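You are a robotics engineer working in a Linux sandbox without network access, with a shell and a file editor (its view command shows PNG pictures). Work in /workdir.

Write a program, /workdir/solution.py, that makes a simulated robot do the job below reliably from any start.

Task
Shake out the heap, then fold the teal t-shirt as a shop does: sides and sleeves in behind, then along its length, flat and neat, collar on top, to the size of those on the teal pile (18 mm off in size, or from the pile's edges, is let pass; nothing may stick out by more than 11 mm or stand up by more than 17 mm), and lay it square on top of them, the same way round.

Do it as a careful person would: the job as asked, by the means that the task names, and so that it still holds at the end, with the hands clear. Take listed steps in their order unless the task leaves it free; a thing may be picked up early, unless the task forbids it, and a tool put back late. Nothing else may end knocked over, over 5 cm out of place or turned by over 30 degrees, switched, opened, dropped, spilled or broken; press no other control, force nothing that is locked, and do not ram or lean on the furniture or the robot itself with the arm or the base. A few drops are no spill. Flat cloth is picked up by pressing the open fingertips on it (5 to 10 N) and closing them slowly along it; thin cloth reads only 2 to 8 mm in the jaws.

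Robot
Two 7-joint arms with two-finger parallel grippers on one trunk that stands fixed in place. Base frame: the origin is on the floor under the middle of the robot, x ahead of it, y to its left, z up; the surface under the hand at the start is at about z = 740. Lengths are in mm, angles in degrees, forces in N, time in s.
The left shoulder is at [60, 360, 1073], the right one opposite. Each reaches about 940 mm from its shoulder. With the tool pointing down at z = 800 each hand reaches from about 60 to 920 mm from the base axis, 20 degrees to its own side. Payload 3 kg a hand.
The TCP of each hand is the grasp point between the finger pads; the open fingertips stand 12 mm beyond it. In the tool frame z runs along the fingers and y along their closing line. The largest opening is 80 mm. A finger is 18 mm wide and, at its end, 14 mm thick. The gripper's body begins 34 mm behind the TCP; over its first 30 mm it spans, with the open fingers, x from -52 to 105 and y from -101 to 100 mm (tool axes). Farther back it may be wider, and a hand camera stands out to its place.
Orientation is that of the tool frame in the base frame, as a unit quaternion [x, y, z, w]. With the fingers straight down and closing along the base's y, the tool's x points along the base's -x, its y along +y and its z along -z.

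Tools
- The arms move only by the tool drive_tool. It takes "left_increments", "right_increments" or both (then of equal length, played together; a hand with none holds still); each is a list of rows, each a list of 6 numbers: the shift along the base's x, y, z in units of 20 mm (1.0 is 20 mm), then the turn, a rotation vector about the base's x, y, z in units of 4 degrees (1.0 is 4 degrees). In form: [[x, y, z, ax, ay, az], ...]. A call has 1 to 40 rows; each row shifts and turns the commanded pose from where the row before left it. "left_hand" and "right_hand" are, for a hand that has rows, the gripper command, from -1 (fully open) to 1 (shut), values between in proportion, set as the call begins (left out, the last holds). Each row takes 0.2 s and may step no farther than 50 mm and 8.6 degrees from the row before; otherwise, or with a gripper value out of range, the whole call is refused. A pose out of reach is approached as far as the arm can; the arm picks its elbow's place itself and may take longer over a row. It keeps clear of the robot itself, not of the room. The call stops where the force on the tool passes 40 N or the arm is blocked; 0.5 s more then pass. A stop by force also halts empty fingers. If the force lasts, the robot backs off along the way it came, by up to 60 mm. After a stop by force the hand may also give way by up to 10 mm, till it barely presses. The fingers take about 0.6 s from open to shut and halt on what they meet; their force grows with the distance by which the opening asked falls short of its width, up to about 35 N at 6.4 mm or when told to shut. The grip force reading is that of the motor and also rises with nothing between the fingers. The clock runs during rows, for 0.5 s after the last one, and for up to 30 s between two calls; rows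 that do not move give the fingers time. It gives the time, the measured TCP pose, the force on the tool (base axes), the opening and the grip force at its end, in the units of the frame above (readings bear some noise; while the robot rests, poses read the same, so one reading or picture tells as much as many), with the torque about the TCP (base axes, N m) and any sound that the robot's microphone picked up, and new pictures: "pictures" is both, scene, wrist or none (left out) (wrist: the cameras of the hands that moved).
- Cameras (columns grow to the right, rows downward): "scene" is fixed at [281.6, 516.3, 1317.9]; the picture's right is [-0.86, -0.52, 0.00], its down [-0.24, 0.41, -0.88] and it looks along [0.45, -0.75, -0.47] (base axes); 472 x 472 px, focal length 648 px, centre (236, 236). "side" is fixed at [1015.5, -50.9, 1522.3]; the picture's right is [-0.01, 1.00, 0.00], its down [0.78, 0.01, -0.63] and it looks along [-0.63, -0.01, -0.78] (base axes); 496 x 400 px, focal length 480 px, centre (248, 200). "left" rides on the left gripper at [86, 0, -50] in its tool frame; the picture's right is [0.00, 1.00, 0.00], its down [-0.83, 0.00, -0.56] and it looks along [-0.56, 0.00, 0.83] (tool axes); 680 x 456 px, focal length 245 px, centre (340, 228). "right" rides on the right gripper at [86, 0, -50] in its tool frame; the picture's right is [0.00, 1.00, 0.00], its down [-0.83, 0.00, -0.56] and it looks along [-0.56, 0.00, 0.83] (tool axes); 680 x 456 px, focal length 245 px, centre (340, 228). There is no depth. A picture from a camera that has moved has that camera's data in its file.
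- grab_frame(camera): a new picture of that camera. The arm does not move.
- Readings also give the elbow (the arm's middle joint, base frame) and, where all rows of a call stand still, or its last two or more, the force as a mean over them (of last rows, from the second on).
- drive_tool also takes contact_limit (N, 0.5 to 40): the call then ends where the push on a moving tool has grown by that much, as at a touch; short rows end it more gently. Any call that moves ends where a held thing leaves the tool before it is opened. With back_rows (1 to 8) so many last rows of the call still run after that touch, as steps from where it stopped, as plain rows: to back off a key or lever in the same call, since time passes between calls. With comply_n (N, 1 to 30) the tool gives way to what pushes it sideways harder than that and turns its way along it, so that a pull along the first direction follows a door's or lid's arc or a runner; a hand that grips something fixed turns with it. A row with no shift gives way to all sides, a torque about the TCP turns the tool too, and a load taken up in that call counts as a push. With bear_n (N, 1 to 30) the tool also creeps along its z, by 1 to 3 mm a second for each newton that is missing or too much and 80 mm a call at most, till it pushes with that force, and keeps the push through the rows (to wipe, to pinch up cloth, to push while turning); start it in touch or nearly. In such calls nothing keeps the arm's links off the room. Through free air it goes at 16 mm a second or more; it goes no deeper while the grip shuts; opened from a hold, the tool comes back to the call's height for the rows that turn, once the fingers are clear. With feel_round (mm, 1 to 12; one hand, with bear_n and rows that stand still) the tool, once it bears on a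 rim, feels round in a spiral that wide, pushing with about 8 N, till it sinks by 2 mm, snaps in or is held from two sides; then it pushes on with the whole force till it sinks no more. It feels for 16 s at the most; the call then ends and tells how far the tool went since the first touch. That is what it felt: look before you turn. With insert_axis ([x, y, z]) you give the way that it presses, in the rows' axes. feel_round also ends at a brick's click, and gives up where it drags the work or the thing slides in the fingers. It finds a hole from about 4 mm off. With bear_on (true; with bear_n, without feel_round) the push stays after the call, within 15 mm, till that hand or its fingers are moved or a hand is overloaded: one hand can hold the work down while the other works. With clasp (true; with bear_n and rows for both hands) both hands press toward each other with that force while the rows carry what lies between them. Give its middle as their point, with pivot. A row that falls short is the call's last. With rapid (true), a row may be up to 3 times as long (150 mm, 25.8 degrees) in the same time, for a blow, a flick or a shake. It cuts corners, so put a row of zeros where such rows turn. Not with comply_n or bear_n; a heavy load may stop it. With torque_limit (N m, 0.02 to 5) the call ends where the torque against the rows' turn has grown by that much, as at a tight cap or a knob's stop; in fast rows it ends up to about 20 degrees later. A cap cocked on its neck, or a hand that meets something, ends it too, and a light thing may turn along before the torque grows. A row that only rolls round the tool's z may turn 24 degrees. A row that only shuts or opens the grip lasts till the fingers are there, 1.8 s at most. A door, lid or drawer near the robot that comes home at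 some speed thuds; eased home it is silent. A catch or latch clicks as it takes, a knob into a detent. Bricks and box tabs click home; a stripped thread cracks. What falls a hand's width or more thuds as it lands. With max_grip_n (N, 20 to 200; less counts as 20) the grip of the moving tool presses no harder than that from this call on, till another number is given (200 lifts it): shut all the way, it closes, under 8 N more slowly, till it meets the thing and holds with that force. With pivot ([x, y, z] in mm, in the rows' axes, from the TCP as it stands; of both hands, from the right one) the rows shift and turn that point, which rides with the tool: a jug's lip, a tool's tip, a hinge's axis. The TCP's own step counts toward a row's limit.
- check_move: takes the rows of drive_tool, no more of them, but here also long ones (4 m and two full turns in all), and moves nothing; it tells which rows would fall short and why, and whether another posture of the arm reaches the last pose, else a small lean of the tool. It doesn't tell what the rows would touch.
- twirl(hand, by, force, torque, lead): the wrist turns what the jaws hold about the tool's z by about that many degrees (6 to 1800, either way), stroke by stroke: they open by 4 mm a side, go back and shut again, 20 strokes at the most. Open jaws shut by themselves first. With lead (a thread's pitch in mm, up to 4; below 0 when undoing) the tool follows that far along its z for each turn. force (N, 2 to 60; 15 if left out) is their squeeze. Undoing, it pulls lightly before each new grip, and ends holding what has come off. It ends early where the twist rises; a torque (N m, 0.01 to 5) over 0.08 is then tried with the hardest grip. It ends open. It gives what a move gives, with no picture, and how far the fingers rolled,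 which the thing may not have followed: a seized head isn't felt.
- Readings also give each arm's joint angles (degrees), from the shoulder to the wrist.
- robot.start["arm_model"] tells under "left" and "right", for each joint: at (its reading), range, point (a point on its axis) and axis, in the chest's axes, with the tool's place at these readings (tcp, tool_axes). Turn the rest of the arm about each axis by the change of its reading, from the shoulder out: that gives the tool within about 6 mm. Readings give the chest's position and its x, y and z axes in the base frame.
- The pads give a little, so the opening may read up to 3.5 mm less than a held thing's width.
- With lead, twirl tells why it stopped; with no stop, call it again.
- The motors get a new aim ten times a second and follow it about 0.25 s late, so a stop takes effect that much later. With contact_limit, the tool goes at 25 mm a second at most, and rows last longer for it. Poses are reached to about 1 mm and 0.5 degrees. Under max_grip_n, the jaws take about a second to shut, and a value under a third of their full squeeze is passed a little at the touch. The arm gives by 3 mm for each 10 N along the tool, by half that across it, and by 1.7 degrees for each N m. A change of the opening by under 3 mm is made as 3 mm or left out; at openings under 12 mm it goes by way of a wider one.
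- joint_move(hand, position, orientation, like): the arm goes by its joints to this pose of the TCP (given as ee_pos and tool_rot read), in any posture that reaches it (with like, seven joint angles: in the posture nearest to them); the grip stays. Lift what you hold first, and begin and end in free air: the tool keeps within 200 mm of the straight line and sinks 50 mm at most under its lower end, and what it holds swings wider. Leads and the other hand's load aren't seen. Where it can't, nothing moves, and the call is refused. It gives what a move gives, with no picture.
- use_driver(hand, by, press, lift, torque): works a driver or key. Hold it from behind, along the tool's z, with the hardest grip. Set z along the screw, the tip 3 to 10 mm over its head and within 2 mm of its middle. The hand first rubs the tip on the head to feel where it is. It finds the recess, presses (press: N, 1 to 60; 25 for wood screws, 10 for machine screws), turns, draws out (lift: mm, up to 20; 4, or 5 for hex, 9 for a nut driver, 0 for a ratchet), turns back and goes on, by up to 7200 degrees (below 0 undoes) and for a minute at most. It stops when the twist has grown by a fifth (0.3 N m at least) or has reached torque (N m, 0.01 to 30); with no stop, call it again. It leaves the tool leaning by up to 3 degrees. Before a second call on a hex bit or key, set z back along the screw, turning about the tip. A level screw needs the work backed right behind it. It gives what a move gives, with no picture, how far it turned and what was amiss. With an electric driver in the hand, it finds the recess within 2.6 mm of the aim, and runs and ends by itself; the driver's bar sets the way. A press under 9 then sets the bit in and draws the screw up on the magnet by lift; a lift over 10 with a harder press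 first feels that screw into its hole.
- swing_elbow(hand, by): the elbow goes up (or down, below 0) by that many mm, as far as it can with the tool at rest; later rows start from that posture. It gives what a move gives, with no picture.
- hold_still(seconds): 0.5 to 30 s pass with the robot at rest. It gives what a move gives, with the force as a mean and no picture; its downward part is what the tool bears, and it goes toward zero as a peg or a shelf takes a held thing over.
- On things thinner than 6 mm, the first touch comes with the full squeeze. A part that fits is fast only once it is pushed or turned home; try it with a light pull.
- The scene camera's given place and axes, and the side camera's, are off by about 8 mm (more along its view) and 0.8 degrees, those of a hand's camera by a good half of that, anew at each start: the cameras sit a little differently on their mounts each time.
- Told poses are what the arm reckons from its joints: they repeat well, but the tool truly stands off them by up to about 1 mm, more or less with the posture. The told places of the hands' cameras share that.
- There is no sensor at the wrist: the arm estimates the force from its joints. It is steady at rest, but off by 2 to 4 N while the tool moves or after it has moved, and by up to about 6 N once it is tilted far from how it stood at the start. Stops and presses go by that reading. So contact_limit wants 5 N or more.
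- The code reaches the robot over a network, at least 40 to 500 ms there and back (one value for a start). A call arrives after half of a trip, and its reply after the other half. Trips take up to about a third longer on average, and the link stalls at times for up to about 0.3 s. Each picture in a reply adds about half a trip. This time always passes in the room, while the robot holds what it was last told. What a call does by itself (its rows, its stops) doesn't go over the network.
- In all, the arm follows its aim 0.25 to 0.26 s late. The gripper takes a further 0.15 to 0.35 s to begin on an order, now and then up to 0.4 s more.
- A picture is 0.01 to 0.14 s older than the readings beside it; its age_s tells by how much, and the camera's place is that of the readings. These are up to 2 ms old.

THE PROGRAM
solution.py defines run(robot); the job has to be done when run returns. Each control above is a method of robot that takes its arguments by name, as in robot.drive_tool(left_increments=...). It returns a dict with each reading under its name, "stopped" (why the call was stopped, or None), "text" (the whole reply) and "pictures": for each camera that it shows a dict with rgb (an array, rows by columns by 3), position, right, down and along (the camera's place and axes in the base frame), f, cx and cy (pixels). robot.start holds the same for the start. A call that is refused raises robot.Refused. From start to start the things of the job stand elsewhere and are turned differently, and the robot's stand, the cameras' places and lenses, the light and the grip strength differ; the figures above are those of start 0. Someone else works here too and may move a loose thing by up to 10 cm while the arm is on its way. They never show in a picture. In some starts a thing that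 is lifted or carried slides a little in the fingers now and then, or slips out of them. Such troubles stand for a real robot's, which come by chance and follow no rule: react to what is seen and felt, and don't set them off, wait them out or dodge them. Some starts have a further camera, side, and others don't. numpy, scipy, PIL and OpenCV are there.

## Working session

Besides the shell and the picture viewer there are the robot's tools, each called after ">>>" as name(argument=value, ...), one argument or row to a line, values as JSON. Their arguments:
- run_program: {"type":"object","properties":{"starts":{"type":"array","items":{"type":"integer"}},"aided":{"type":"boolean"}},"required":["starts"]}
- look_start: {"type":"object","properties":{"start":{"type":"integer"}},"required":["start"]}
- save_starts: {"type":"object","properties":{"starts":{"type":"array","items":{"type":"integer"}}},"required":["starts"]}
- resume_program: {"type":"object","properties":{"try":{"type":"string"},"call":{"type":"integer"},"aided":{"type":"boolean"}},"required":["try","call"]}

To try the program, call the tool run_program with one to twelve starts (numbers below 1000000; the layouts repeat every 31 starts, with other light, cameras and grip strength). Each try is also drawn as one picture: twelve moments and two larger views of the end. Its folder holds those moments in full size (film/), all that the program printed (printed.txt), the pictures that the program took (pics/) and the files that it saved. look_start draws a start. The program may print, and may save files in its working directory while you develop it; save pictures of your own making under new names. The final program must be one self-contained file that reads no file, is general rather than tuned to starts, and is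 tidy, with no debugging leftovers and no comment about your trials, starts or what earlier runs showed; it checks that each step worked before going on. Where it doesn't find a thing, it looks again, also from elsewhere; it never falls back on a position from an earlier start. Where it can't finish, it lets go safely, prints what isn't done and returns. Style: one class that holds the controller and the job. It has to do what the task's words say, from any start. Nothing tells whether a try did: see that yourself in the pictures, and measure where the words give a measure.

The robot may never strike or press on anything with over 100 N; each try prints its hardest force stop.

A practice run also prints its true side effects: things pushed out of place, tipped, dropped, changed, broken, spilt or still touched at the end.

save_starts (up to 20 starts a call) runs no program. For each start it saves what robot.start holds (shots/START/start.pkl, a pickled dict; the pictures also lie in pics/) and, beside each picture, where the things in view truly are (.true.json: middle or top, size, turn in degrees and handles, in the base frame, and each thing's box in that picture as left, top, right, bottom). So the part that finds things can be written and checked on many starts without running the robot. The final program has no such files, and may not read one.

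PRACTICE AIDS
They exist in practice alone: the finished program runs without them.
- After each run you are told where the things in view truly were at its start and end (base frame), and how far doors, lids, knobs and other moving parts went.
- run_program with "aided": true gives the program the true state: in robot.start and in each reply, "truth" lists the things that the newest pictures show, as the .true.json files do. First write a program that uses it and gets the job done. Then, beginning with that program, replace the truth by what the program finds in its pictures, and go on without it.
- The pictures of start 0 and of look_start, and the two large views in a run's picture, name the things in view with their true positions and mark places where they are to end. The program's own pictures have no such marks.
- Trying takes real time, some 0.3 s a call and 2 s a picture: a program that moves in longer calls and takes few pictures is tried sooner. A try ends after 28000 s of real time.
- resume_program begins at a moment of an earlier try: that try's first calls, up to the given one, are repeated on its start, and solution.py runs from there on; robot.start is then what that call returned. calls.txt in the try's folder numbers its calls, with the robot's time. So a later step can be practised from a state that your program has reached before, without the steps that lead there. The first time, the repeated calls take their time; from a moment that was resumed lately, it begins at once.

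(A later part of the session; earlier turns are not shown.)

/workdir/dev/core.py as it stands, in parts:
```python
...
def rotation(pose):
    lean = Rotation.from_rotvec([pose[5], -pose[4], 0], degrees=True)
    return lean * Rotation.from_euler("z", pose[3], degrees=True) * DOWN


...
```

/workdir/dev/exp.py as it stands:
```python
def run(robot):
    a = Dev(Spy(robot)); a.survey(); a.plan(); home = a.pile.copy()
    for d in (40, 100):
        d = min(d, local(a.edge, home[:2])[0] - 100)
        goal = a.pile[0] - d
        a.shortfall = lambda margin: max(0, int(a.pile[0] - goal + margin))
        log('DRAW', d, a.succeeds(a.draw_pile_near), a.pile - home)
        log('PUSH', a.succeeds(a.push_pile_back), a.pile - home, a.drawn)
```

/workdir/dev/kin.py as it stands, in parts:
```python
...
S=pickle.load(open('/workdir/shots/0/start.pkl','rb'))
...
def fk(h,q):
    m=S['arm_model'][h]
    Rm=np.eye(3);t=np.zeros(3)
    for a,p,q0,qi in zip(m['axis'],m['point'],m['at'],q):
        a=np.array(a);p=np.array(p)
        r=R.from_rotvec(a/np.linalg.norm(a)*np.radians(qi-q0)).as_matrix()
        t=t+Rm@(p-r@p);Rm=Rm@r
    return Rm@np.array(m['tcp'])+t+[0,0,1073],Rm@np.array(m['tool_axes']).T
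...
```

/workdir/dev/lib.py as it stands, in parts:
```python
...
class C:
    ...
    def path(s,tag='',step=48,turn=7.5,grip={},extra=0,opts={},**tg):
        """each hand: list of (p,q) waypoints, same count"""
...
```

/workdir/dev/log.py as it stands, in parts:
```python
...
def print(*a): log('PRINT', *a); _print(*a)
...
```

```bash
cd /workdir && cat dev/kin.py; for s in 6 12 11; do echo == $s; awk '/^DRAW/{f=1} f' runs/040_start$s/log.txt | grep -v '^      [CT]' | cut -c1-220 | head -60; done
```

```text
import numpy as np,pickle
from scipy.spatial.transform import Rotation as R
from scipy.optimize import least_squares
S=pickle.load(open('/workdir/shots/0/start.pkl','rb'))
DOWN=R.from_quat([0,1,0,0])
def ori(yaw=0,pitch=0,roll=0):
    return R.from_euler('z',yaw,degrees=True)*R.from_euler('y',pitch,degrees=True)*R.from_euler('x',roll,degrees=True)*DOWN
def fk(h,q):
    m=S['arm_model'][h]
    Rm=np.eye(3);t=np.zeros(3)
    for a,p,q0,qi in zip(m['axis'],m['point'],m['at'],q):
        a=np.array(a);p=np.array(p)
        r=R.from_rotvec(a/np.linalg.norm(a)*np.radians(qi-q0)).as_matrix()
        t=t+Rm@(p-r@p);Rm=Rm@r
    return Rm@np.array(m['tcp'])+t+[0,0,1073],Rm@np.array(m['tool_axes']).T
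def ik(h,p,rot,q0=None):
    m=S['arm_model'][h];rg=np.array(m['range'],float);rg[3,0]=27
    q0=np.array(m['at']) if q0 is None else q0
    def f(q):
        a,b=fk(h,q)
        return np.r_[a-p,np.degrees(R.from_matrix(b@rot.as_matrix().T).as_rotvec())*5,0.002*(q-q0)]
    r=least_squares(f,np.clip(q0,rg[:,0]+1,rg[:,1]-1),bounds=(rg[:,0],rg[:,1]),max_nfev=40)
    return r.x,np.linalg.norm(r.fun[:6])
if __name__=='__main__':
    for z in (752,850,1000,1200,1300,1400,1500,1600):
        out=[]
        for pitch in (0,-20,-35,-50,-70,-90):
            lo,hi=300,1100
            for _ in range(7):
                mid=(lo+hi)/2
                if ik('left',[60+mid,360,z],ori(0,pitch))[1]<1.5: lo=mid
                else: hi=mid
            out.append(round(lo))
        print(z,out)
== 6
DRAW 40 True [-39.18212182   0.26480547  -0.22688446]
PRINT Setback: it found no way there; nothing moved.
PUSH False [-39.18212182   0.26480547  -0.22688446] 38.49542044907657
#13 look/see_pile r2 t=25.8 (1.4/1) l:[500, 399, 1020] F[1, -1, 0] w79.9 r:[469, -384, 1122] F[1, 0, 1] w79.9
PILE True (array([ 544.2, -384. ,  -10. ]), [223, 199]) drawn 38 [([546, -384], -98.0), ([557, -388], -101.0)]
#14 draw_pile_near/succeeds r4 t=27.5 (1.7/1) r:[529, -382, 843] F[1, -1, 0] w79.9
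#15 draw_pile_near/succeeds r3 t=28.8 (1.3/1) r:[529, -382, 799] F[0, -2, 0] w79.9
#16 shove/draw_pile_near r6 t=30.7 (1.9/2) r:[528, -382, 790] F[-1, -1, 4] w79.9
     ! stopped in row 6 (right hand): the force on the tool passed its limit at 40 N (the readings are from after the stop); the commanded pose is now the measured one
#17 shove/draw_pile_near r4 t=32.2 (1.5/2) r:[529, -382, 789] F[0, -1, 6] w79.9
     ! stopped in row 4 (right hand): the force on the tool passed its limit at 40 N (the readings are from after the stop); the commanded pose is now the measured one
#18 shove/draw_pile_near r3 t=33.5 (1.3/2) r:[529, -382, 787] F[-9, 0, 23] w79.9
#19 shove/draw_pile_near r17 t=36.0 (2.5/3) r:[488, -381, 789] F[-7, 0, 15] w79.9
     ! stopped in row 10 (right hand): the force on the tool passed its limit at 40 N (the readings are from after the stop); the commanded pose is now the measured one
#20 shove/draw_pile_near r10 t=38.6 (2.6/4) r:[436, -380, 787] F[10, 2, 22] w79.9
#21 draw_pile_near/succeeds r3 t=39.9 (1.3/1) r:[429, -380, 868] F[1, -1, 0] w79.9
#22 look/see_pile r4 t=42.1 (2.2/2) l:[500, 400, 1020] F[0, -2, 0] w79.9 r:[470, -383, 1120] F[1, 1, 0] w79.9
PILE True (array([ 470.1, -382.9,  -10.4]), [227, 200]) drawn 38 [([472, -383], -98.0), ([483, -387], -101.0)]
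#23 draw_pile_near/succeeds r4 t=44.0 (1.9/1) r:[457, -379, 841] F[0, -1, 0] w79.9
#24 draw_pile_near/succeeds r3 t=46.0 (2.0/1) r:[456, -379, 797] F[2, 0, 0] w79.9
#25 shove/draw_pile_near r6 t=47.7 (1.7/2) r:[455, -379, 790] F[0, -2, 1] w79.9
     ! stopped in row 6 (right hand): the force on the tool passed its limit at 40 N (the readings are from after the stop); the commanded pose is now the measured one
#26 shove/draw_pile_near r4 t=49.2 (1.5/2) r:[455, -380, 787] F[-7, 0, 20] w79.9
#27 shove/draw_pile_near r5 t=50.9 (1.7/2) r:[434, -380, 788] F[9, -1, 18] w79.9
#28 draw_pile_near/succeeds r3 t=52.9 (2.0/2) r:[430, -379, 870] F[0, 0, 0] w79.9
#29 look/see_pile r4 t=54.4 (1.5/4) l:[500, 400, 1020] F[0, -2, 0] w79.9 r:[396, -382, 1122] F[0, 1, -1] w79.9
PILE True (array([ 449.6, -383.6,  -10.2]), [224, 199]) drawn 112 [([452, -383], -98.0), ([463, -387], -101.0)]
DRAW 88.87260210752189 True [-134.41508101    0.29644662   -0.2141011 ]
#30 swing/push_pile_back joint_move 
#31 push_pile_back/succeeds r6 t=61.5 (1.8/1) r:[302, -357, 821] F[2, 0, 0] w79.9
     ! right hand out of reach, approached as far as the arm can: row 3 (row 3: the arm would meet the robot's body; short by 11.0 mm and 5.0 degrees)
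#32 push_pile_back/succeeds r9 t=62.4 (0.9/1) r:[302, -357, 821] F[2, 0, -1] w79.9
     ! right hand out of reach, approached as far as the arm can: row 1 (row 1: joint 4 at its end (1 is at the shoulder); short by 6.0 mm and 7.0 degrees)
#33 look/see_pile r5 t=63.2 (0.8/2) l:[500, 400, 1020] F[-1, -1, 1] w79.9 r:[302, -357, 822] F[2, 0, 0] w79.9
     ! right hand out of reach, approached as far as the arm can: row 1 (row 1: joint 4 at its end (1 is at the shoulder); short by 82.0 mm and 3.0 degrees)
#34 swing/look joint_move 
#35 swing/look joint_move 
#36 look/see_pile r2 t=68.6 (1.1/2) l:[500, 400, 1019] F[0, -1, -1] w79.9 r:[441, -384, 1121] F[0, 0, 0] w79.9
PILE True (array([ 450.1, -383.9,  -10.3]), [226, 199]) drawn 133 [([452, -383], -98.0), ([463, -387], -101.0)]
#37 swing/push_pile_back joint_move 
#38 push_pile_back/succeeds r6 t=75.1 (2.6/2) r:[303, -357, 833] F[1, -1, 0] w79.9
     ! stopped in row 3 (right hand): the arm was blocked (arm near the robot's body); the commanded pose is now the measured one
#39 push_pile_back/succeeds r9 t=76.8 (1.7/2) r:[284, -354, 832] F[1, -1, -1] w79.9
     ! right hand out of reach, approached as far as the arm can: row 4 (row 4: joint 5, 6 at its end (1 is at the shoulder); short by 5.0 mm and 6.0 degrees)
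#40 look/see_pile r5 t=77.7 (0.9/2) l:[500, 401, 1019] F[1, -1, 0] w79.9 r:[288, -355, 840] F[1, 0, -1] w79.9
     ! right hand out of reach, approached as far as the arm can: row 1 (row 1: joint 5, 6 at its end (1 is at the shoulder); short by 73.0 mm and 7.0 degrees)
#41 swing/look joint_move 
#42 swing/look joint_move 
#43 look/see_pile r2 t=84.8 (1.0/2) l:[500, 400, 1021] F[1, 0, 0] w79.9 r:[440, -385, 1123] F[0, 1, 0] w79.9
PILE True (array([ 450.5, -384. ,  -10.4]), [226, 199]) drawn 132 [([452, -383], -98.0), ([463, -387], -101.0)]
#44 swing/push_pile_back joint_move 
#45 push_pile_back/succeeds r6 t=92.6 (3.8/2) r:[302, -357, 760] F[1, -2, 0] w79.9
     ! stopped in row 6 (right hand): the force on the tool passed its limit at 40 N (the readings are from after the stop); the commanded pose is now the measured one
#46 shove/push_pile_back r16 t=95.3 (2.7/3) r:[392, -360, 760] F[0, 0, -1] w79.9
     ! right hand out of reach, approached as far as the arm can: row 10 (row 10: joint 1 at its end (1 is at the shoulder); short by 6.0 mm and 2.0 degrees)
#47 push_pile_back/succeeds r5 t=97.0 (1.7/1) r:[361, -355, 852] F[0, -1, 1] w79.9
     ! right hand out of reach, approached as far as the arm can: row 5 (row 5: joint 5, 6 at its end (1 is at the shoulder); short by 18.0 mm and 0.0 degrees)
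#48 look/see_pile r4 t=98.0 (1.0/1) l:[500, 400, 1021] F[0, -2, -1] w79.9 r:[365, -356, 863] F[0, -1, 0] w79.9
     ! right hand out of reach, approached as far as the arm can: row 1 (row 1: joint 5, 6 at its end (1 is at the shoulder); short by 83.0 mm and 9.0 degrees)
#49 swing/look joint_move 
== 12
DRAW 40 True [-40.44419032  -0.83414334  -0.61906139]
#19 swing/push_pile_back joint_move 
#20 push_pile_back/succeeds r4 t=46.3 (1.8/1) r:[420, -344, 759] F[-2, 3, 0] w80.1
#21 shove/push_pile_back r7 t=48.7 (2.4/2) r:[481, -342, 760] F[-2, 2, 0] w80.1
#22 push_pile_back/succeeds r5 t=50.7 (2.0/1) r:[450, -344, 869] F[-2, 1, -2] w80.1
#23 look/see_pile r4 t=52.5 (1.8/2) l:[500, 400, 1020] F[-1, 0, 0] w80.1 r:[515, -332, 1122] F[0, 2, 0] w80.1
PILE True (array([ 605.3, -329.2,    5. ]), [223, 199]) drawn 40 [([606, -328], -83.0), ([618, -319], -86.0)]
PUSH True [-5.46416103e+00  2.98457528e+00 -4.21791645e-03] 5.31493543692477
#24 look/see_pile r2 t=54.4 (1.9/2) l:[500, 400, 1020] F[0, 0, 0] w80.1 r:[531, -328, 1123] F[-1, 2, -1] w80.1
PILE True (array([ 605. , -329.5,    5. ]), [223, 200]) drawn 5 [([606, -328], -83.0), ([618, -319], -86.0)]
#25 draw_pile_near/succeeds r4 t=56.9 (2.5/1) r:[590, -330, 844] F[-2, 2, -1] w80.1
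#26 draw_pile_near/succeeds r3 t=58.5 (1.6/1) r:[590, -330, 799] F[-1, 1, 0] w80.1
#27 shove/draw_pile_near r6 t=60.8 (2.3/2) r:[589, -331, 788] F[-5, -1, 17] w80.1
#28 shove/draw_pile_near r12 t=64.2 (3.4/5) r:[521, -330, 788] F[6, 2, 17] w80.1
#29 draw_pile_near/succeeds r3 t=65.9 (1.7/2) r:[517, -331, 871] F[-1, 1, -2] w80.1
#30 look/see_pile r4 t=67.9 (2.0/2) l:[500, 400, 1020] F[0, 0, 0] w80.1 r:[530, -329, 1122] F[-2, 2, 0] w80.1
PILE True (array([ 538.7, -328.9,    5.1]), [227, 199]) drawn 5 [([539, -327], -83.0), ([552, -318], -86.0)]
DRAW 61.27885344796164 True [-72.09193687   3.25386598   0.08109756]
PRINT Setback: it found no way there; nothing moved.
PUSH False [-72.09193687   3.25386598   0.08109756] 71.60262638271013
== 11
DRAW 40 True [-44.25193073  -0.54337365  -0.47015651]
#27 swing/push_pile_back joint_move 
#28 push_pile_back/succeeds r4 t=57.1 (1.7/2) r:[486, -249, 780] F[1, 0, -2] w79.9
     ! right hand out of reach, approached as far as the arm can: row 4 (row 4: joint 6 at its end (1 is at the shoulder); short by 21.0 mm and 0.0 degrees)
#29 push_pile_back/succeeds r5 t=58.2 (1.1/1) r:[482, -250, 781] F[1, -1, -1] w79.9
     ! right hand out of reach, approached as far as the arm can: row 1 (row 1: joint 6 at its end (1 is at the shoulder); short by 26.0 mm and 0.0 degrees)
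#30 look/see_pile r5 t=62.4 (4.2/5) l:[500, 400, 1020] F[0, 2, 0] w79.9 r:[581, -227, 1121] F[0, 0, -1] w79.9
PILE True (array([ 634.8, -228.3,    8.2]), [222, 197]) drawn 45 [([635, -227], -80.0), ([648, -214], -83.0)]
#31 swing/push_pile_back joint_move 
#32 push_pile_back/succeeds r5 t=69.7 (1.9/2) r:[486, -250, 759] F[1, -1, -2] w79.9
#33 shove/push_pile_back r7 t=72.0 (2.3/3) r:[550, -246, 760] F[-1, 1, -4] w79.9
#34 push_pile_back/succeeds r5 t=73.8 (1.8/1) r:[520, -250, 869] F[2, 0, -3] w79.9
#35 look/see_pile r4 t=76.2 (2.4/3) l:[500, 400, 1020] F[-2, 2, 0] w79.9 r:[581, -229, 1122] F[3, -1, -2] w79.9
PILE True (array([ 672. , -221.3,    8.9]), [220, 196]) drawn 44 [([673, -220], -80.0), ([685, -209], -83.0)]
PUSH True [-6.10615371  6.01035264  0.16974602] 7.632225856835134
#36 look/see_pile r2 t=78.0 (1.8/2) l:[500, 400, 1020] F[-2, 2, 1] w79.9 r:[597, -221, 1122] F[1, -1, -2] w79.9
PILE True (array([ 672.6, -221.4,    8.7]), [220, 196]) drawn 7 [([673, -220], -80.0), ([685, -209], -83.0)]
#37 draw_pile_near/succeeds r4 t=80.6 (2.6/1) r:[657, -224, 843] F[2, 1, 0] w79.9
#38 draw_pile_near/succeeds r3 t=82.2 (1.6/1) r:[657, -223, 799] F[3, 0, -2] w79.9
#39 shove/draw_pile_near r6 t=84.8 (2.6/3) r:[658, -224, 789] F[1, 0, 3] w79.9
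     ! stopped in row 6 (right hand): the force on the tool passed its limit at 40 N (the readings are from after the stop); the commanded pose is now the measured one
#40 shove/draw_pile_near r3 t=86.2 (1.4/2) r:[657, -224, 787] F[-4, -3, 13] w79.9
#41 shove/draw_pile_near r19 t=90.9 (4.7/6) r:[550, -223, 788] F[10, -2, 12] w79.7
#42 draw_pile_near/succeeds r3 t=92.5 (1.6/2) r:[546, -224, 871] F[1, -1, -4] w79.9
#43 look/see_pile r4 t=94.9 (2.4/2) l:[500, 400, 1020] F[-2, 3, 0] w79.9 r:[597, -222, 1121] F[0, -1, -2] w79.9
PILE True (array([ 573.6, -221.8,    8.1]), [224, 196]) drawn 7 [([572, -220], -80.0), ([584, -209], -83.0)]
#44 draw_pile_near/succeeds r4 t=97.9 (3.0/1) r:[559, -224, 843] F[2, 0, -2] w79.9
#45 draw_pile_near/succeeds r3 t=99.3 (1.4/1) r:[559, -224, 799] F[1, 0, -1] w79.9
#46 shove/draw_pile_near r6 t=101.5 (2.2/2) r:[559, -224, 787] F[-4, 0, 18] w79.8
#47 shove/draw_pile_near r3 t=103.0 (1.5/2) r:[551, -224, 787] F[8, 0, 15] w79.9
#48 draw_pile_near/succeeds r3 t=104.6 (1.6/2) r:[546, -224, 871] F[1, 0, -3] w79.9
#49 look/see_pile r4 t=106.6 (2.0/2) l:[500, 400, 1020] F[-1, 2, 1] w79.9 r:[499, -221, 1122] F[2, 0, -2] w79.9
PILE True (array([ 566.6, -221.3,    8.5]), [220, 196]) drawn 106 [([568, -220], -80.0), ([580, -209], -83.0)]
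DRAW 100 True [-111.47186667    6.01856515   -0.26925903]
#50 swing/push_pile_back joint_move 
#51 push_pile_back/succeeds r5 t=111.0 (1.3/1) r:[419, -244, 834] F[2, 0, -1] w79.9
     ! right hand out of reach, approached as far as the arm can: row 2 (row 2: joint 4, 6 at its end (1 is at the shoulder); short by 15.0 mm and 2.0 degrees)
#52 push_pile_back/succeeds r7 t=114.6 (3.6/2) r:[389, -248, 945] F[2, 1, -3] w79.9
#53 look/see_pile r4 t=116.4 (1.8/2) l:[500, 400, 1020] F[0, 2, -1] w79.9 r:[548, -221, 1122] F[0, -1, -2] w79.9
PILE True (array([ 568.7, -221.6,    8.3]), [222, 196]) drawn 113 [([568, -220], -80.0), ([580, -209], -83.0)]
#54 swing/push_pile_back joint_move 
#55 push_pile_back/succeeds r4 t=127.2 (2.9/2) r:[420, -243, 760] F[1, 1, -3] w79.9
#56 shove/push_pile_back r14 t=131.7 (4.5/4) r:[551, -238, 759] F[0, 0, -2] w79.9
#57 push_pile_back/succeeds r5 t=133.8 (2.1/2) r:[522, -243, 869] F[1, 0, -2] w79.9
#58 look/see_pile r4 t=135.5 (1.7/2) l:[500, 400, 1020] F[0, 3, 0] w79.9 r:[549, -221, 1122] F[0, 2, -4] w79.9
PILE True (array([ 671.7, -209.2,    7.7]), [220, 196]) drawn 111 [([673, -208], -81.0), ([686, -198], -84.0)]
PUSH True [-6.44517837 18.11582089 -1.06920587] 8.558935077936212
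```

```bash
cd /workdir && cat > /tmp/k.py <<'EOF'
import sys; sys.path.insert(0,'/workdir/dev')
from kin import *
from core import rotation, ray
m=S['arm_model']['right']; rg=np.array(m['range'],float); print(rg.tolist()); print(np.round(m['point']).tolist()); print(np.round(m['axis'],2).tolist()); print(m['at'])
rng=np.random.default_rng(0)
def best(p,rot):
    out=[]
    for k in range(14):
        q0=rng.uniform(rg[:,0],rg[:,1]) if k else np.array([-40,5,40,130,0,50,-170.])
        def f(q):
            a,b=fk('right',q); mar=np.minimum(q-rg[:,0],rg[:,1]-q)
            return np.r_[a-p,np.degrees(R.from_matrix(b@rot.as_matrix().T).as_rotvec())*5,0.03*np.maximum(25-mar,0)]
        r=least_squares(f,np.clip(q0,rg[:,0]+1,rg[:,1]-1),max_nfev=40)
        if np.linalg.norm(r.fun[:6])<1.5: out.append((np.minimum(r.x-rg[:,0],rg[:,1]-r.x).min(),r.x))
    out.sort(key=lambda t:-t[0]); return out[:1]
for x,y in ((380,-380),(420,-350),(460,-290),(420,-240),(560,-350)):
    for lean in (16,22,28):
        for yaw in (175,0):
            o=best(np.array([x,y,759.]),rotation([x,y,759,yaw,lean,0]))
            print(x,y,lean,yaw,[(round(a),q.round().astype(int).tolist()) for a,q in o])
EOF
python3 /tmp/k.py
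```

```text
[[-164.0, 164.0], [-99.0, 99.0], [-164.0, 164.0], [6.0, 174.0], [-164.0, 164.0], [-33.0, 179.0], [-209.0, 119.0]]
[[60.0, -360.0, 0.0], [60.0, -360.0, 0.0], [17.0, -360.0, 313.0], [98.0, -355.0, 324.0], [473.0, -329.0, 209.0], [473.0, -329.0, 209.0], [561.0, -323.0, 102.0]]
[[0.0, 0.0, 1.0], [-0.01, 1.0, 0.0], [-0.14, -0.0, 0.99], [-0.07, 1.0, -0.01], [0.87, 0.06, -0.49], [-0.07, 1.0, 0.0], [-0.0, 0.0, -1.0]]
[0.64, -7.85, 3.44, 127.05, 0.57, 60.81, 3.8]
380 -380 16 175 [(21, [-55, 25, 35, 153, -140, 11, -60])]
380 -380 16 0 [(18, [104, -33, -131, 156, -130, 20, 95])]
380 -380 22 175 [(16, [68, 32, -51, 158, 142, 25, 69])]
380 -380 22 0 [(16, [68, 32, -51, 158, 142, 25, -116])]
380 -380 28 175 [(12, [-95, -45, 121, 162, 149, 37, 78])]
380 -380 28 0 [(12, [80, -53, -122, 162, -149, 37, 90])]
420 -350 16 175 [(25, [-28, 24, 18, 145, -139, 6, -49])]
420 -350 16 0 [(7, [5, 25, -3, 166, -2, -26, 4])]
420 -350 22 175 [(23, [66, 33, -46, 151, 140, 20, 75])]
420 -350 22 0 [(18, [-88, 54, 61, 156, -131, 40, 86])]
420 -350 28 175 [(18, [-91, -50, 122, 156, 144, 35, 89])]
420 -350 28 0 [(18, [89, 50, -58, 156, 144, 35, -96])]
460 -290 16 175 [(34, [41, 29, -17, 139, 127, 1, 85])]
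460 -290 16 0 [(29, [-104, -39, 133, 145, 113, 19, -73])]
460 -290 22 175 [(25, [-17, 26, 18, 141, -139, 11, -39])]
460 -290 22 0 [(25, [98, 61, -61, 149, 125, 38, -65])]
460 -290 28 175 [(23, [-93, -48, 126, 146, 141, 25, 95])]
460 -290 28 0 [(22, [-77, 62, 63, 152, -136, 49, 95])]
420 -240 16 175 [(29, [-5, 23, 12, 145, -123, 8, -47])]
420 -240 16 0 [(25, [93, 42, -51, 149, 115, 21, -62])]
420 -240 22 175 [(25, [0, 22, 11, 145, -139, 12, -27])]
420 -240 22 0 [(2, [46, 30, -21, 164, 0, -31, 29])]
420 -240 28 175 [(1, [133, 93, -57, 157, 137, 56, -208])]
420 -240 28 0 [(20, [118, 71, -59, 154, 135, 38, -53])]
560 -350 16 175 [(42, [-60, 48, 49, 132, -99, 27, -105])]
560 -350 16 0 [(42, [-53, 43, 43, 132, -96, 22, 71])]
560 -350 22 175 [(44, [-43, 38, 33, 130, -113, 13, -83])]
560 -350 22 0 [(35, [26, 34, -14, 126, 121, 2, -105])]
560 -350 28 175 [(25, [37, 36, -26, 127, 139, 10, 66])]
560 -350 28 0 [(28, [-123, -44, 136, 131, 129, 20, -98])]
```

```bash
cd /workdir; ls; ls dev; wc -l dev/core.py dev/arm.py dev/job.py dev/log.py dev/exp.py; cat dev/core.py
```

```text
dev
log.txt
pics
runs
shots
solution.py
start0
__pycache__
arm.py
arm_014.py
arm_029.py
build.sh
chain.py
core.py
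core_029.py
dry.py
exp.py
exp_014.py
exp_024.py
exp_026.py
exp_030.py
exp_031.py
exp_032.py
exp_033.py
exp_034.py
exp_036.py
exp_040.py
exp_full.py
hmap.py
job.py
job_008.py
job_010.py
job_012.py
job_013.py
job_014.py
job_029.py
job_034.py
job_037.py
job_039.py
kin.py
lib.py
log.py
mont.py
multi.py
offs.py
snaps.py
t_cal.py
t_fit.py
t_hover.py
t_part.py
t_pile.py
tails.py
top.py
tops.py
  323 dev/core.py
  132 dev/arm.py
  515 dev/job.py
   97 dev/log.py
    8 dev/exp.py
 1075 total
import itertools

import cv2
import numpy as np
from scipy.optimize import least_squares
from scipy.spatial import cKDTree
from scipy.spatial.transform import Rotation

HANDS = ("left", "right")
DOWN = Rotation.from_quat([0, 1, 0, 0])
UP = np.array([0, 0, 1, 0, 0, 0])
CREASE = 99
TOUCH_DOWN = 122
HALF = np.array([(13, 0), (9, 28), (0, 51), (13, 64), (47, 147), (119, 266), (214, 210), (202, 169),
                 (478, 170)], float)


def unit(v):
    return np.asarray(v, float) / max(np.linalg.norm(v), 1e-9)


def heading(v):
    return np.degrees(np.arctan2(v[1], v[0]))


def wrapped(degrees):
    return (degrees + 180) % 360 - 180


def ray(degrees):
    return np.array([np.cos(np.radians(degrees)), np.sin(np.radians(degrees))])


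def across(v):
    return np.array([-v[1], v[0]])


def rotation(pose):
    lean = Rotation.from_rotvec([pose[5], -pose[4], 0], degrees=True)
    return lean * Rotation.from_euler("z", pose[3], degrees=True) * DOWN


def leaned(point, z, yaw, lean):
    """The leaned pose whose fingers stay in the upright plane that they have at that yaw."""
    tilt = Rotation.from_rotvec([lean[1], -lean[0], 0], degrees=True)
    ridge = tilt.inv().apply(np.cross(np.r_[across(ray(yaw)), 0], tilt.apply([0, 0, 1])))
    return np.r_[point, z, yaw + wrapped(heading(ridge) - yaw), lean]


def require(condition, trouble):
    if not condition:
        raise RuntimeError(trouble)


def place(frame, points):
    """Points of a plane figure, put at frame = (x, y, heading)."""
    axis = ray(frame[2])
    return np.asarray(points, float) @ np.array([axis, across(axis)]) + frame[:2]


def local(frame, points):
    axis = ray(frame[2])
    return (np.asarray(points, float) - frame[:2]) @ np.array([axis, across(axis)]).T


def encloses(outline, point):
    return cv2.pointPolygonTest(outline.astype("f4"), tuple(float(c) for c in point), False) > 0


def trace(polygon, step=4.0):
    """Evenly spaced points round a polygon, with their outward normals."""
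    ring = np.vstack([polygon, polygon[:1]])
    run = np.r_[0, np.cumsum(np.linalg.norm(np.diff(ring, axis=0), axis=1))]
    at = np.linspace(0, run[-1], max(int(run[-1] / step), 8), endpoint=False)
    points = np.c_[np.interp(at, run, ring[:, 0]), np.interp(at, run, ring[:, 1])]
    along = np.roll(points, -1, 0) - np.roll(points, 1, 0)
    along /= np.linalg.norm(along, axis=1, keepdims=True) + 1e-9
    turn = np.sign(cv2.contourArea(points.astype("f4"), oriented=True))
    return points, turn * np.c_[along[:, 1], -along[:, 0]]


def project(cam, points):
    d = np.asarray(points, float) - cam["position"]
    depth = np.maximum(d @ cam["along"], 1e-3)
    return np.stack([cam["cx"] + cam["f"] * (d @ cam["right"]) / depth,
                     cam["cy"] + cam["f"] * (d @ cam["down"]) / depth], -1) - 0.5


class TopView:
    """A picture redrawn as seen from straight above on a level plane."""

    def __init__(self, cam, z, centre, half=520, step=1.5):
        self.cam, self.z, self.step = cam, z, step
        self.origin = np.asarray(centre, float) - half
        n = int(2 * half / step)
        x, y = np.meshgrid(self.origin[0] + step * np.arange(n), self.origin[1] + step * np.arange(n))
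        uv = np.clip(project(cam, np.stack([x, y, np.full_like(x, z)], -1)), -9, 9999).astype("f4")
        self.rgb = cv2.remap(cam["rgb"].astype("f4"), uv[..., 0], uv[..., 1], cv2.INTER_LINEAR)
        self.seen = (uv.min(-1) > 1) & (uv < np.array(cam["rgb"].shape[1::-1]) - 2).all(-1)
        r, g, b = cv2.split(cv2.GaussianBlur(self.rgb, (0, 0), 1.0))
        cold = (g + b) / 2
        self.teal = ((cold - r > 0.08 * (cold + r) + 2) & (g > 1.1 * r) & self.seen).astype("u1")
        self.teal = cv2.morphologyEx(self.teal, cv2.MORPH_OPEN, np.ones((3, 3), "u1"))

    def pixels(self, points):
        return np.round((np.asarray(points) - self.origin) / self.step).astype("i4")

    def fill(self, polygon):
        return cv2.fillPoly(np.zeros_like(self.teal), [self.pixels(polygon)], 1)

    def outlines(self, mask, least=4000):
        found = cv2.findContours(mask, cv2.RETR_EXTERNAL, cv2.CHAIN_APPROX_NONE)[0]
        found = sorted((c for c in found if cv2.contourArea(c) * self.step ** 2 > least), key=cv2.contourArea)
        return [c[:, 0] * self.step + self.origin for c in found[::-1]]

    def prints(self, least=300):
        """(area, middle) of the light patches that teal cloth surrounds, the largest first."""
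        found, tree = cv2.findContours(self.teal, cv2.RETR_CCOMP, cv2.CHAIN_APPROX_NONE)
        patches = []
        for c, link in zip(found, tree[0] if found else []):
            m = cv2.moments(c)
            if link[3] >= 0 and m["m00"] * self.step ** 2 > least:
                inside = cv2.fillPoly(np.zeros_like(self.teal), [c], 1) > 0
                blue = np.median(self.rgb[inside][:, 2])
                red = np.median(self.rgb[inside][:, 0])
                if blue > 0.74 * red and red > 1.3 * np.median(self.rgb[self.teal > 0][:, 0]):
                    patches.append((m["m00"] * self.step ** 2,
                                    np.array([m["m10"], m["m01"]]) / m["m00"] * self.step + self.origin))
        return sorted(patches, key=lambda p: -p[0])


def settle(model, outline, frame, reaches=(25, 15, 10, 7, 7), weights=None):
    """Slides a model outline onto a seen one; gives the frame and each model point's miss."""
    points, normals = model
    seen, seen_normals = trace(outline, 3.0)
    seen_normals = sum(np.roll(seen_normals, k, 0) for k in (-1, 0, 1)) / 3
    tree = cKDTree(np.c_[seen, 14 * seen_normals])
    frame = np.array(frame, float)
    for reach in list(reaches) + [None]:
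        p, n = place(frame, points), place(np.r_[0, 0, frame[2]], normals)
        miss, nearest = tree.query(np.c_[p, 14 * n])
        if reach is None:
            return frame, miss
        w = 1 / (1 + (miss / reach) ** 4) * (1 if weights is None else weights)
        arm = p - frame[:2]
        jacobian = np.c_[n, np.radians(arm[:, 0] * n[:, 1] - arm[:, 1] * n[:, 0])]
        gap = ((seen[nearest] - p) * n).sum(1)
        frame += np.linalg.solve(jacobian.T @ (jacobian * w[:, None]) + 0.05 * np.eye(3), jacobian.T @ (w * gap))


def match(model, outline, headings=range(0, 360, 8), keep=5, cell=6.0):
    """The frame at which most of a model's edge lies on a seen outline, with each point's miss."""
    middle = model[0].mean(0)
    size = 192
    seen, seen_normals = trace(outline)
    origin = seen.mean(0) - cell * size / 2

    def field(points, normals):
        grid = np.zeros((size, size), complex)
        at = np.round(points / cell).astype(int) % size
        np.add.at(grid, (at[:, 0], at[:, 1]), normals[:, 0] + 1j * normals[:, 1])
        return np.fft.fft2(grid)

    k = np.fft.fftfreq(size)
    target = field(seen - origin, seen_normals) * np.exp(-2 * (np.pi * 1.5) ** 2 * (k[:, None] ** 2 + k ** 2))
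    trials = []
    for angle in headings:
        turn = np.r_[0, 0, angle]
        score = np.fft.ifft2(target * field(place(turn, model[0] - middle), place(turn, model[1])).conj()).real
        best = np.unravel_index(score.argmax(), score.shape)
        trials.append((score.max(), np.r_[origin + cell * np.array(best) - place(turn, middle), angle]))
    fits = [settle(model, outline, f) for _, f in sorted(trials, key=lambda t: -t[0])[:keep]]
    return max(fits, key=lambda fit: np.sum(1 / (1 + (fit[1] / 10) ** 4)))


def pattern(near=None, far=None):
    """The shirt's outline, with a side folded in at that distance from the middle."""
    halves = [HALF if c is None else np.vstack([HALF[:4], (np.interp(c, HALF[3:5, 1], HALF[3:5, 0]), c), (HALF[-1, 0], c)])
              for c in (far, near)]
    return np.vstack([halves[0], halves[1][:0:-1] * [1, -1]])


def part(centre, radius):
    """The stretch of the open shirt's edge round a point."""
    points, normals = trace(pattern())
    near = np.linalg.norm(points - centre, axis=1) < radius
    return points[near], normals[near]


def sleeve(side):
    return part((120, 180 * side), 125)


def corrected(cam, mount):
    """A hand camera's data with its mount's offset (mm) and twist (degrees), in its own axes, put right."""
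    axes = np.array([cam["right"], cam["down"], cam["along"]])
    right, down, along = Rotation.from_rotvec(mount[3:6], degrees=True).as_matrix().T @ axes
    return dict(cam, position=cam["position"] + mount[:3] @ axes, right=right, down=down, along=along)


def sight_lines(cam, pixels):
    p = np.asarray(pixels, float) + 0.5
    rays = (cam["along"] + np.outer((p[:, 0] - cam["cx"]) / cam["f"], cam["right"])
            + np.outer((p[:, 1] - cam["cy"]) / cam["f"], cam["down"]))
    return rays / np.linalg.norm(rays, axis=1, keepdims=True)


def calibrate(shots, z, centre):
    """The mounts of the hand cameras at which the sight lines to the same features meet."""
    sift = cv2.SIFT_create(900, contrastThreshold=0.008, enable_precise_upscale=True)
    marks = []
    for _, cam in shots:
        view = TopView(cam, z + 20, centre, 450, 1.6)
        grey = np.clip(view.rgb.mean(2), 0, 255).astype("u1")
        keys, codes = sift.detectAndCompute(grey, cv2.erode(view.seen.astype("u1"), np.ones((15, 15), "u1")))
        at = np.array([k.pt for k in keys]).reshape(-1, 2) * view.step + view.origin
        marks.append((at, project(cam, np.c_[at, np.full(len(at), view.z)]), codes))
    pairs = []
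    for i in range(len(shots)):
        for j in range(i):
            if min(len(marks[i][0]), len(marks[j][0])) < 2:
                continue
            good = np.array([(m.queryIdx, m.trainIdx) for m, n in cv2.BFMatcher().knnMatch(marks[i][2], marks[j][2], 2)
                             if m.distance < 0.8 * n.distance], int).reshape(-1, 2)
            good = good[np.linalg.norm(marks[i][0][good[:, 0]] - marks[j][0][good[:, 1]], axis=1) < 45]
            if len(good):
                pairs.append((i, j, marks[i][1][good[:, 0]], marks[j][1][good[:, 1]]))

    def misses(x):
        cams = [corrected(cam, x.reshape(2, -1)[HANDS.index(hand)]) for hand, cam in shots]
        gaps = [x / np.tile([5, 5, 5, 0.5, 0.5, 0.5], 2)]
        for i, j, a, b in pairs:
            normal = np.cross(sight_lines(cams[i], a), sight_lines(cams[j], b))
            gaps.append(normal @ (cams[i]["position"] - cams[j]["position"]) / (np.linalg.norm(normal, axis=1) + 0.03))
        return np.concatenate(gaps)

    x = np.zeros(12)
    for scale in (5.0, 1.0):
        x = least_squares(misses, x, loss="cauchy", f_scale=scale, max_nfev=15).x
    return dict(zip(HANDS, x.reshape(2, -1)))


def box(length, width):
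    return np.array([(1, 1), (-1, 1), (-1, -1), (1, -1)]) * [length / 2, width / 2]


def square_up(outline, frame, size):
    """Sets each side of a rectangle on the outline; gives its frame, its size and the share of it that was seen."""
    points, normals = trace(outline, 2.0)
    frame, size = np.array(frame, float), np.array(size, float)
    for reach in (30, 18, 10, 8):
        p, n = local(frame, points), local(np.r_[0, 0, frame[2]], normals)
        sides, turns, share = np.array([size / 2, -size / 2]).T, [], []
        for axis in (0, 1):
            for k, sign in enumerate((1, -1)):
                near = ((abs(p[:, axis] - sides[axis, k]) < reach) & (sign * n[:, axis] > 0.6)
                        & (abs(p[:, 1 - axis]) < 0.45 * size[1 - axis]))
                share.append(min(near.sum() * 2.0 / (0.9 * size[1 - axis]), 1))
                if near.sum() > 15:
                    slope, sides[axis, k] = np.polyfit(p[near, 1 - axis], p[near, axis], 1)
                    turns.append((slope if axis else -slope, p[near, 1 - axis].var() * near.sum()))
        turn = np.average([t for t, _ in turns], weights=[w for _, w in turns]) if turns else 0.0
        frame = np.r_[place(frame, sides.mean(1)), frame[2] + np.degrees(turn)]
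        size = sides[:, 0] - sides[:, 1]
    return frame, size, float(np.mean(share))


def find_pile(view, size=(225, 200)):
    """The folded shirt that shows its print, as (frame with its axis toward the collar, size); else None."""
    best = None
    for _, middle in view.prints(4000):
        for outline in view.outlines(view.teal):
            if not encloses(outline, middle):
                continue
            model = trace(box(*size))
            fits = [settle(model, outline, np.r_[middle + 0.175 * size[0] * ray(a), a]) for a in range(0, 360, 15)]
            frame = max(fits, key=lambda fit: np.sum(1 / (1 + (fit[1] / 10) ** 4)))[0]
            found = min((square_up(outline, frame + [0, 0, a], size) for a in (0, 90, 180, 270)),
                        key=lambda f: np.linalg.norm(local(f[0], middle) + [0.175 * size[0], 0]) - 30 * f[2])
            if best is None or found[2] > best[2]:
                best = found
    if best and best[2] > 0.8:
        return np.r_[best[0][:2], wrapped(best[0][2])], best[1]
    return None


def find_table(views, point):
    """The table's edge between the robot and a point on the table, as a frame whose axis points inward."""
    votes = seen = 0
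    for view in views:
        r, _, b = cv2.split(cv2.blur(view.rgb, (3, 3)) + 1)
        warmth = np.log(r / b) + 0.15 * np.log(r)
        cloth = cv2.dilate(view.teal, np.ones((7, 7), "u1")) > 0
        round_point = cv2.circle(np.zeros_like(view.teal), tuple(view.pixels(point)), int(190 / view.step), 1, -1) > 0
        wood = np.percentile(warmth[round_point & view.seen & ~cloth], 65)
        votes = votes + (((warmth > wood - 0.2) | cloth) & view.seen)
        seen = seen + view.seen
    top = cv2.morphologyEx((votes > 0.5 * seen).astype("u1"), cv2.MORPH_OPEN, np.ones((9, 9), "u1"))
    points, _ = trace(views[0].outlines(top)[0])
    best = None
    for angle in np.arange(-80, 80, 0.5):
        depth = points @ ray(angle)
        facing = (depth < np.asarray(point) @ ray(angle)) & (np.linalg.norm(points - point, axis=1) < 600)
        counts, bins = np.histogram(depth[facing], np.arange(-200, 1000, 3.0))
        counts = np.convolve(counts, [1, 2, 1], "same")
        if best is None or counts.max() > best[0]:
            best = (counts.max(), np.r_[(bins[counts.argmax()] + 1.5) * ray(angle), angle])
    return best[1]


def tips(outline, reach=45):
    """(point, outward direction) of an outline's corners, the sharpest first."""
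    points, _ = trace(outline, 3.0)
    k = int(reach / 3)
    found = []
    for i in set(cv2.convexHull(points.astype("f4"), returnPoints=False)[:, 0]):
        a, b = unit(points[i - k] - points[i]), unit(points[(i + k) % len(points)] - points[i])
        found.append((np.degrees(np.arccos(np.clip(a @ b, -1, 1))), points[i], -unit(a + b)))
    kept = []
    for _, tip, way in sorted(found, key=lambda t: t[0]):
        if all(np.linalg.norm(tip - other) > 40 for other, _ in kept):
            kept.append((tip, way))
    return kept
```

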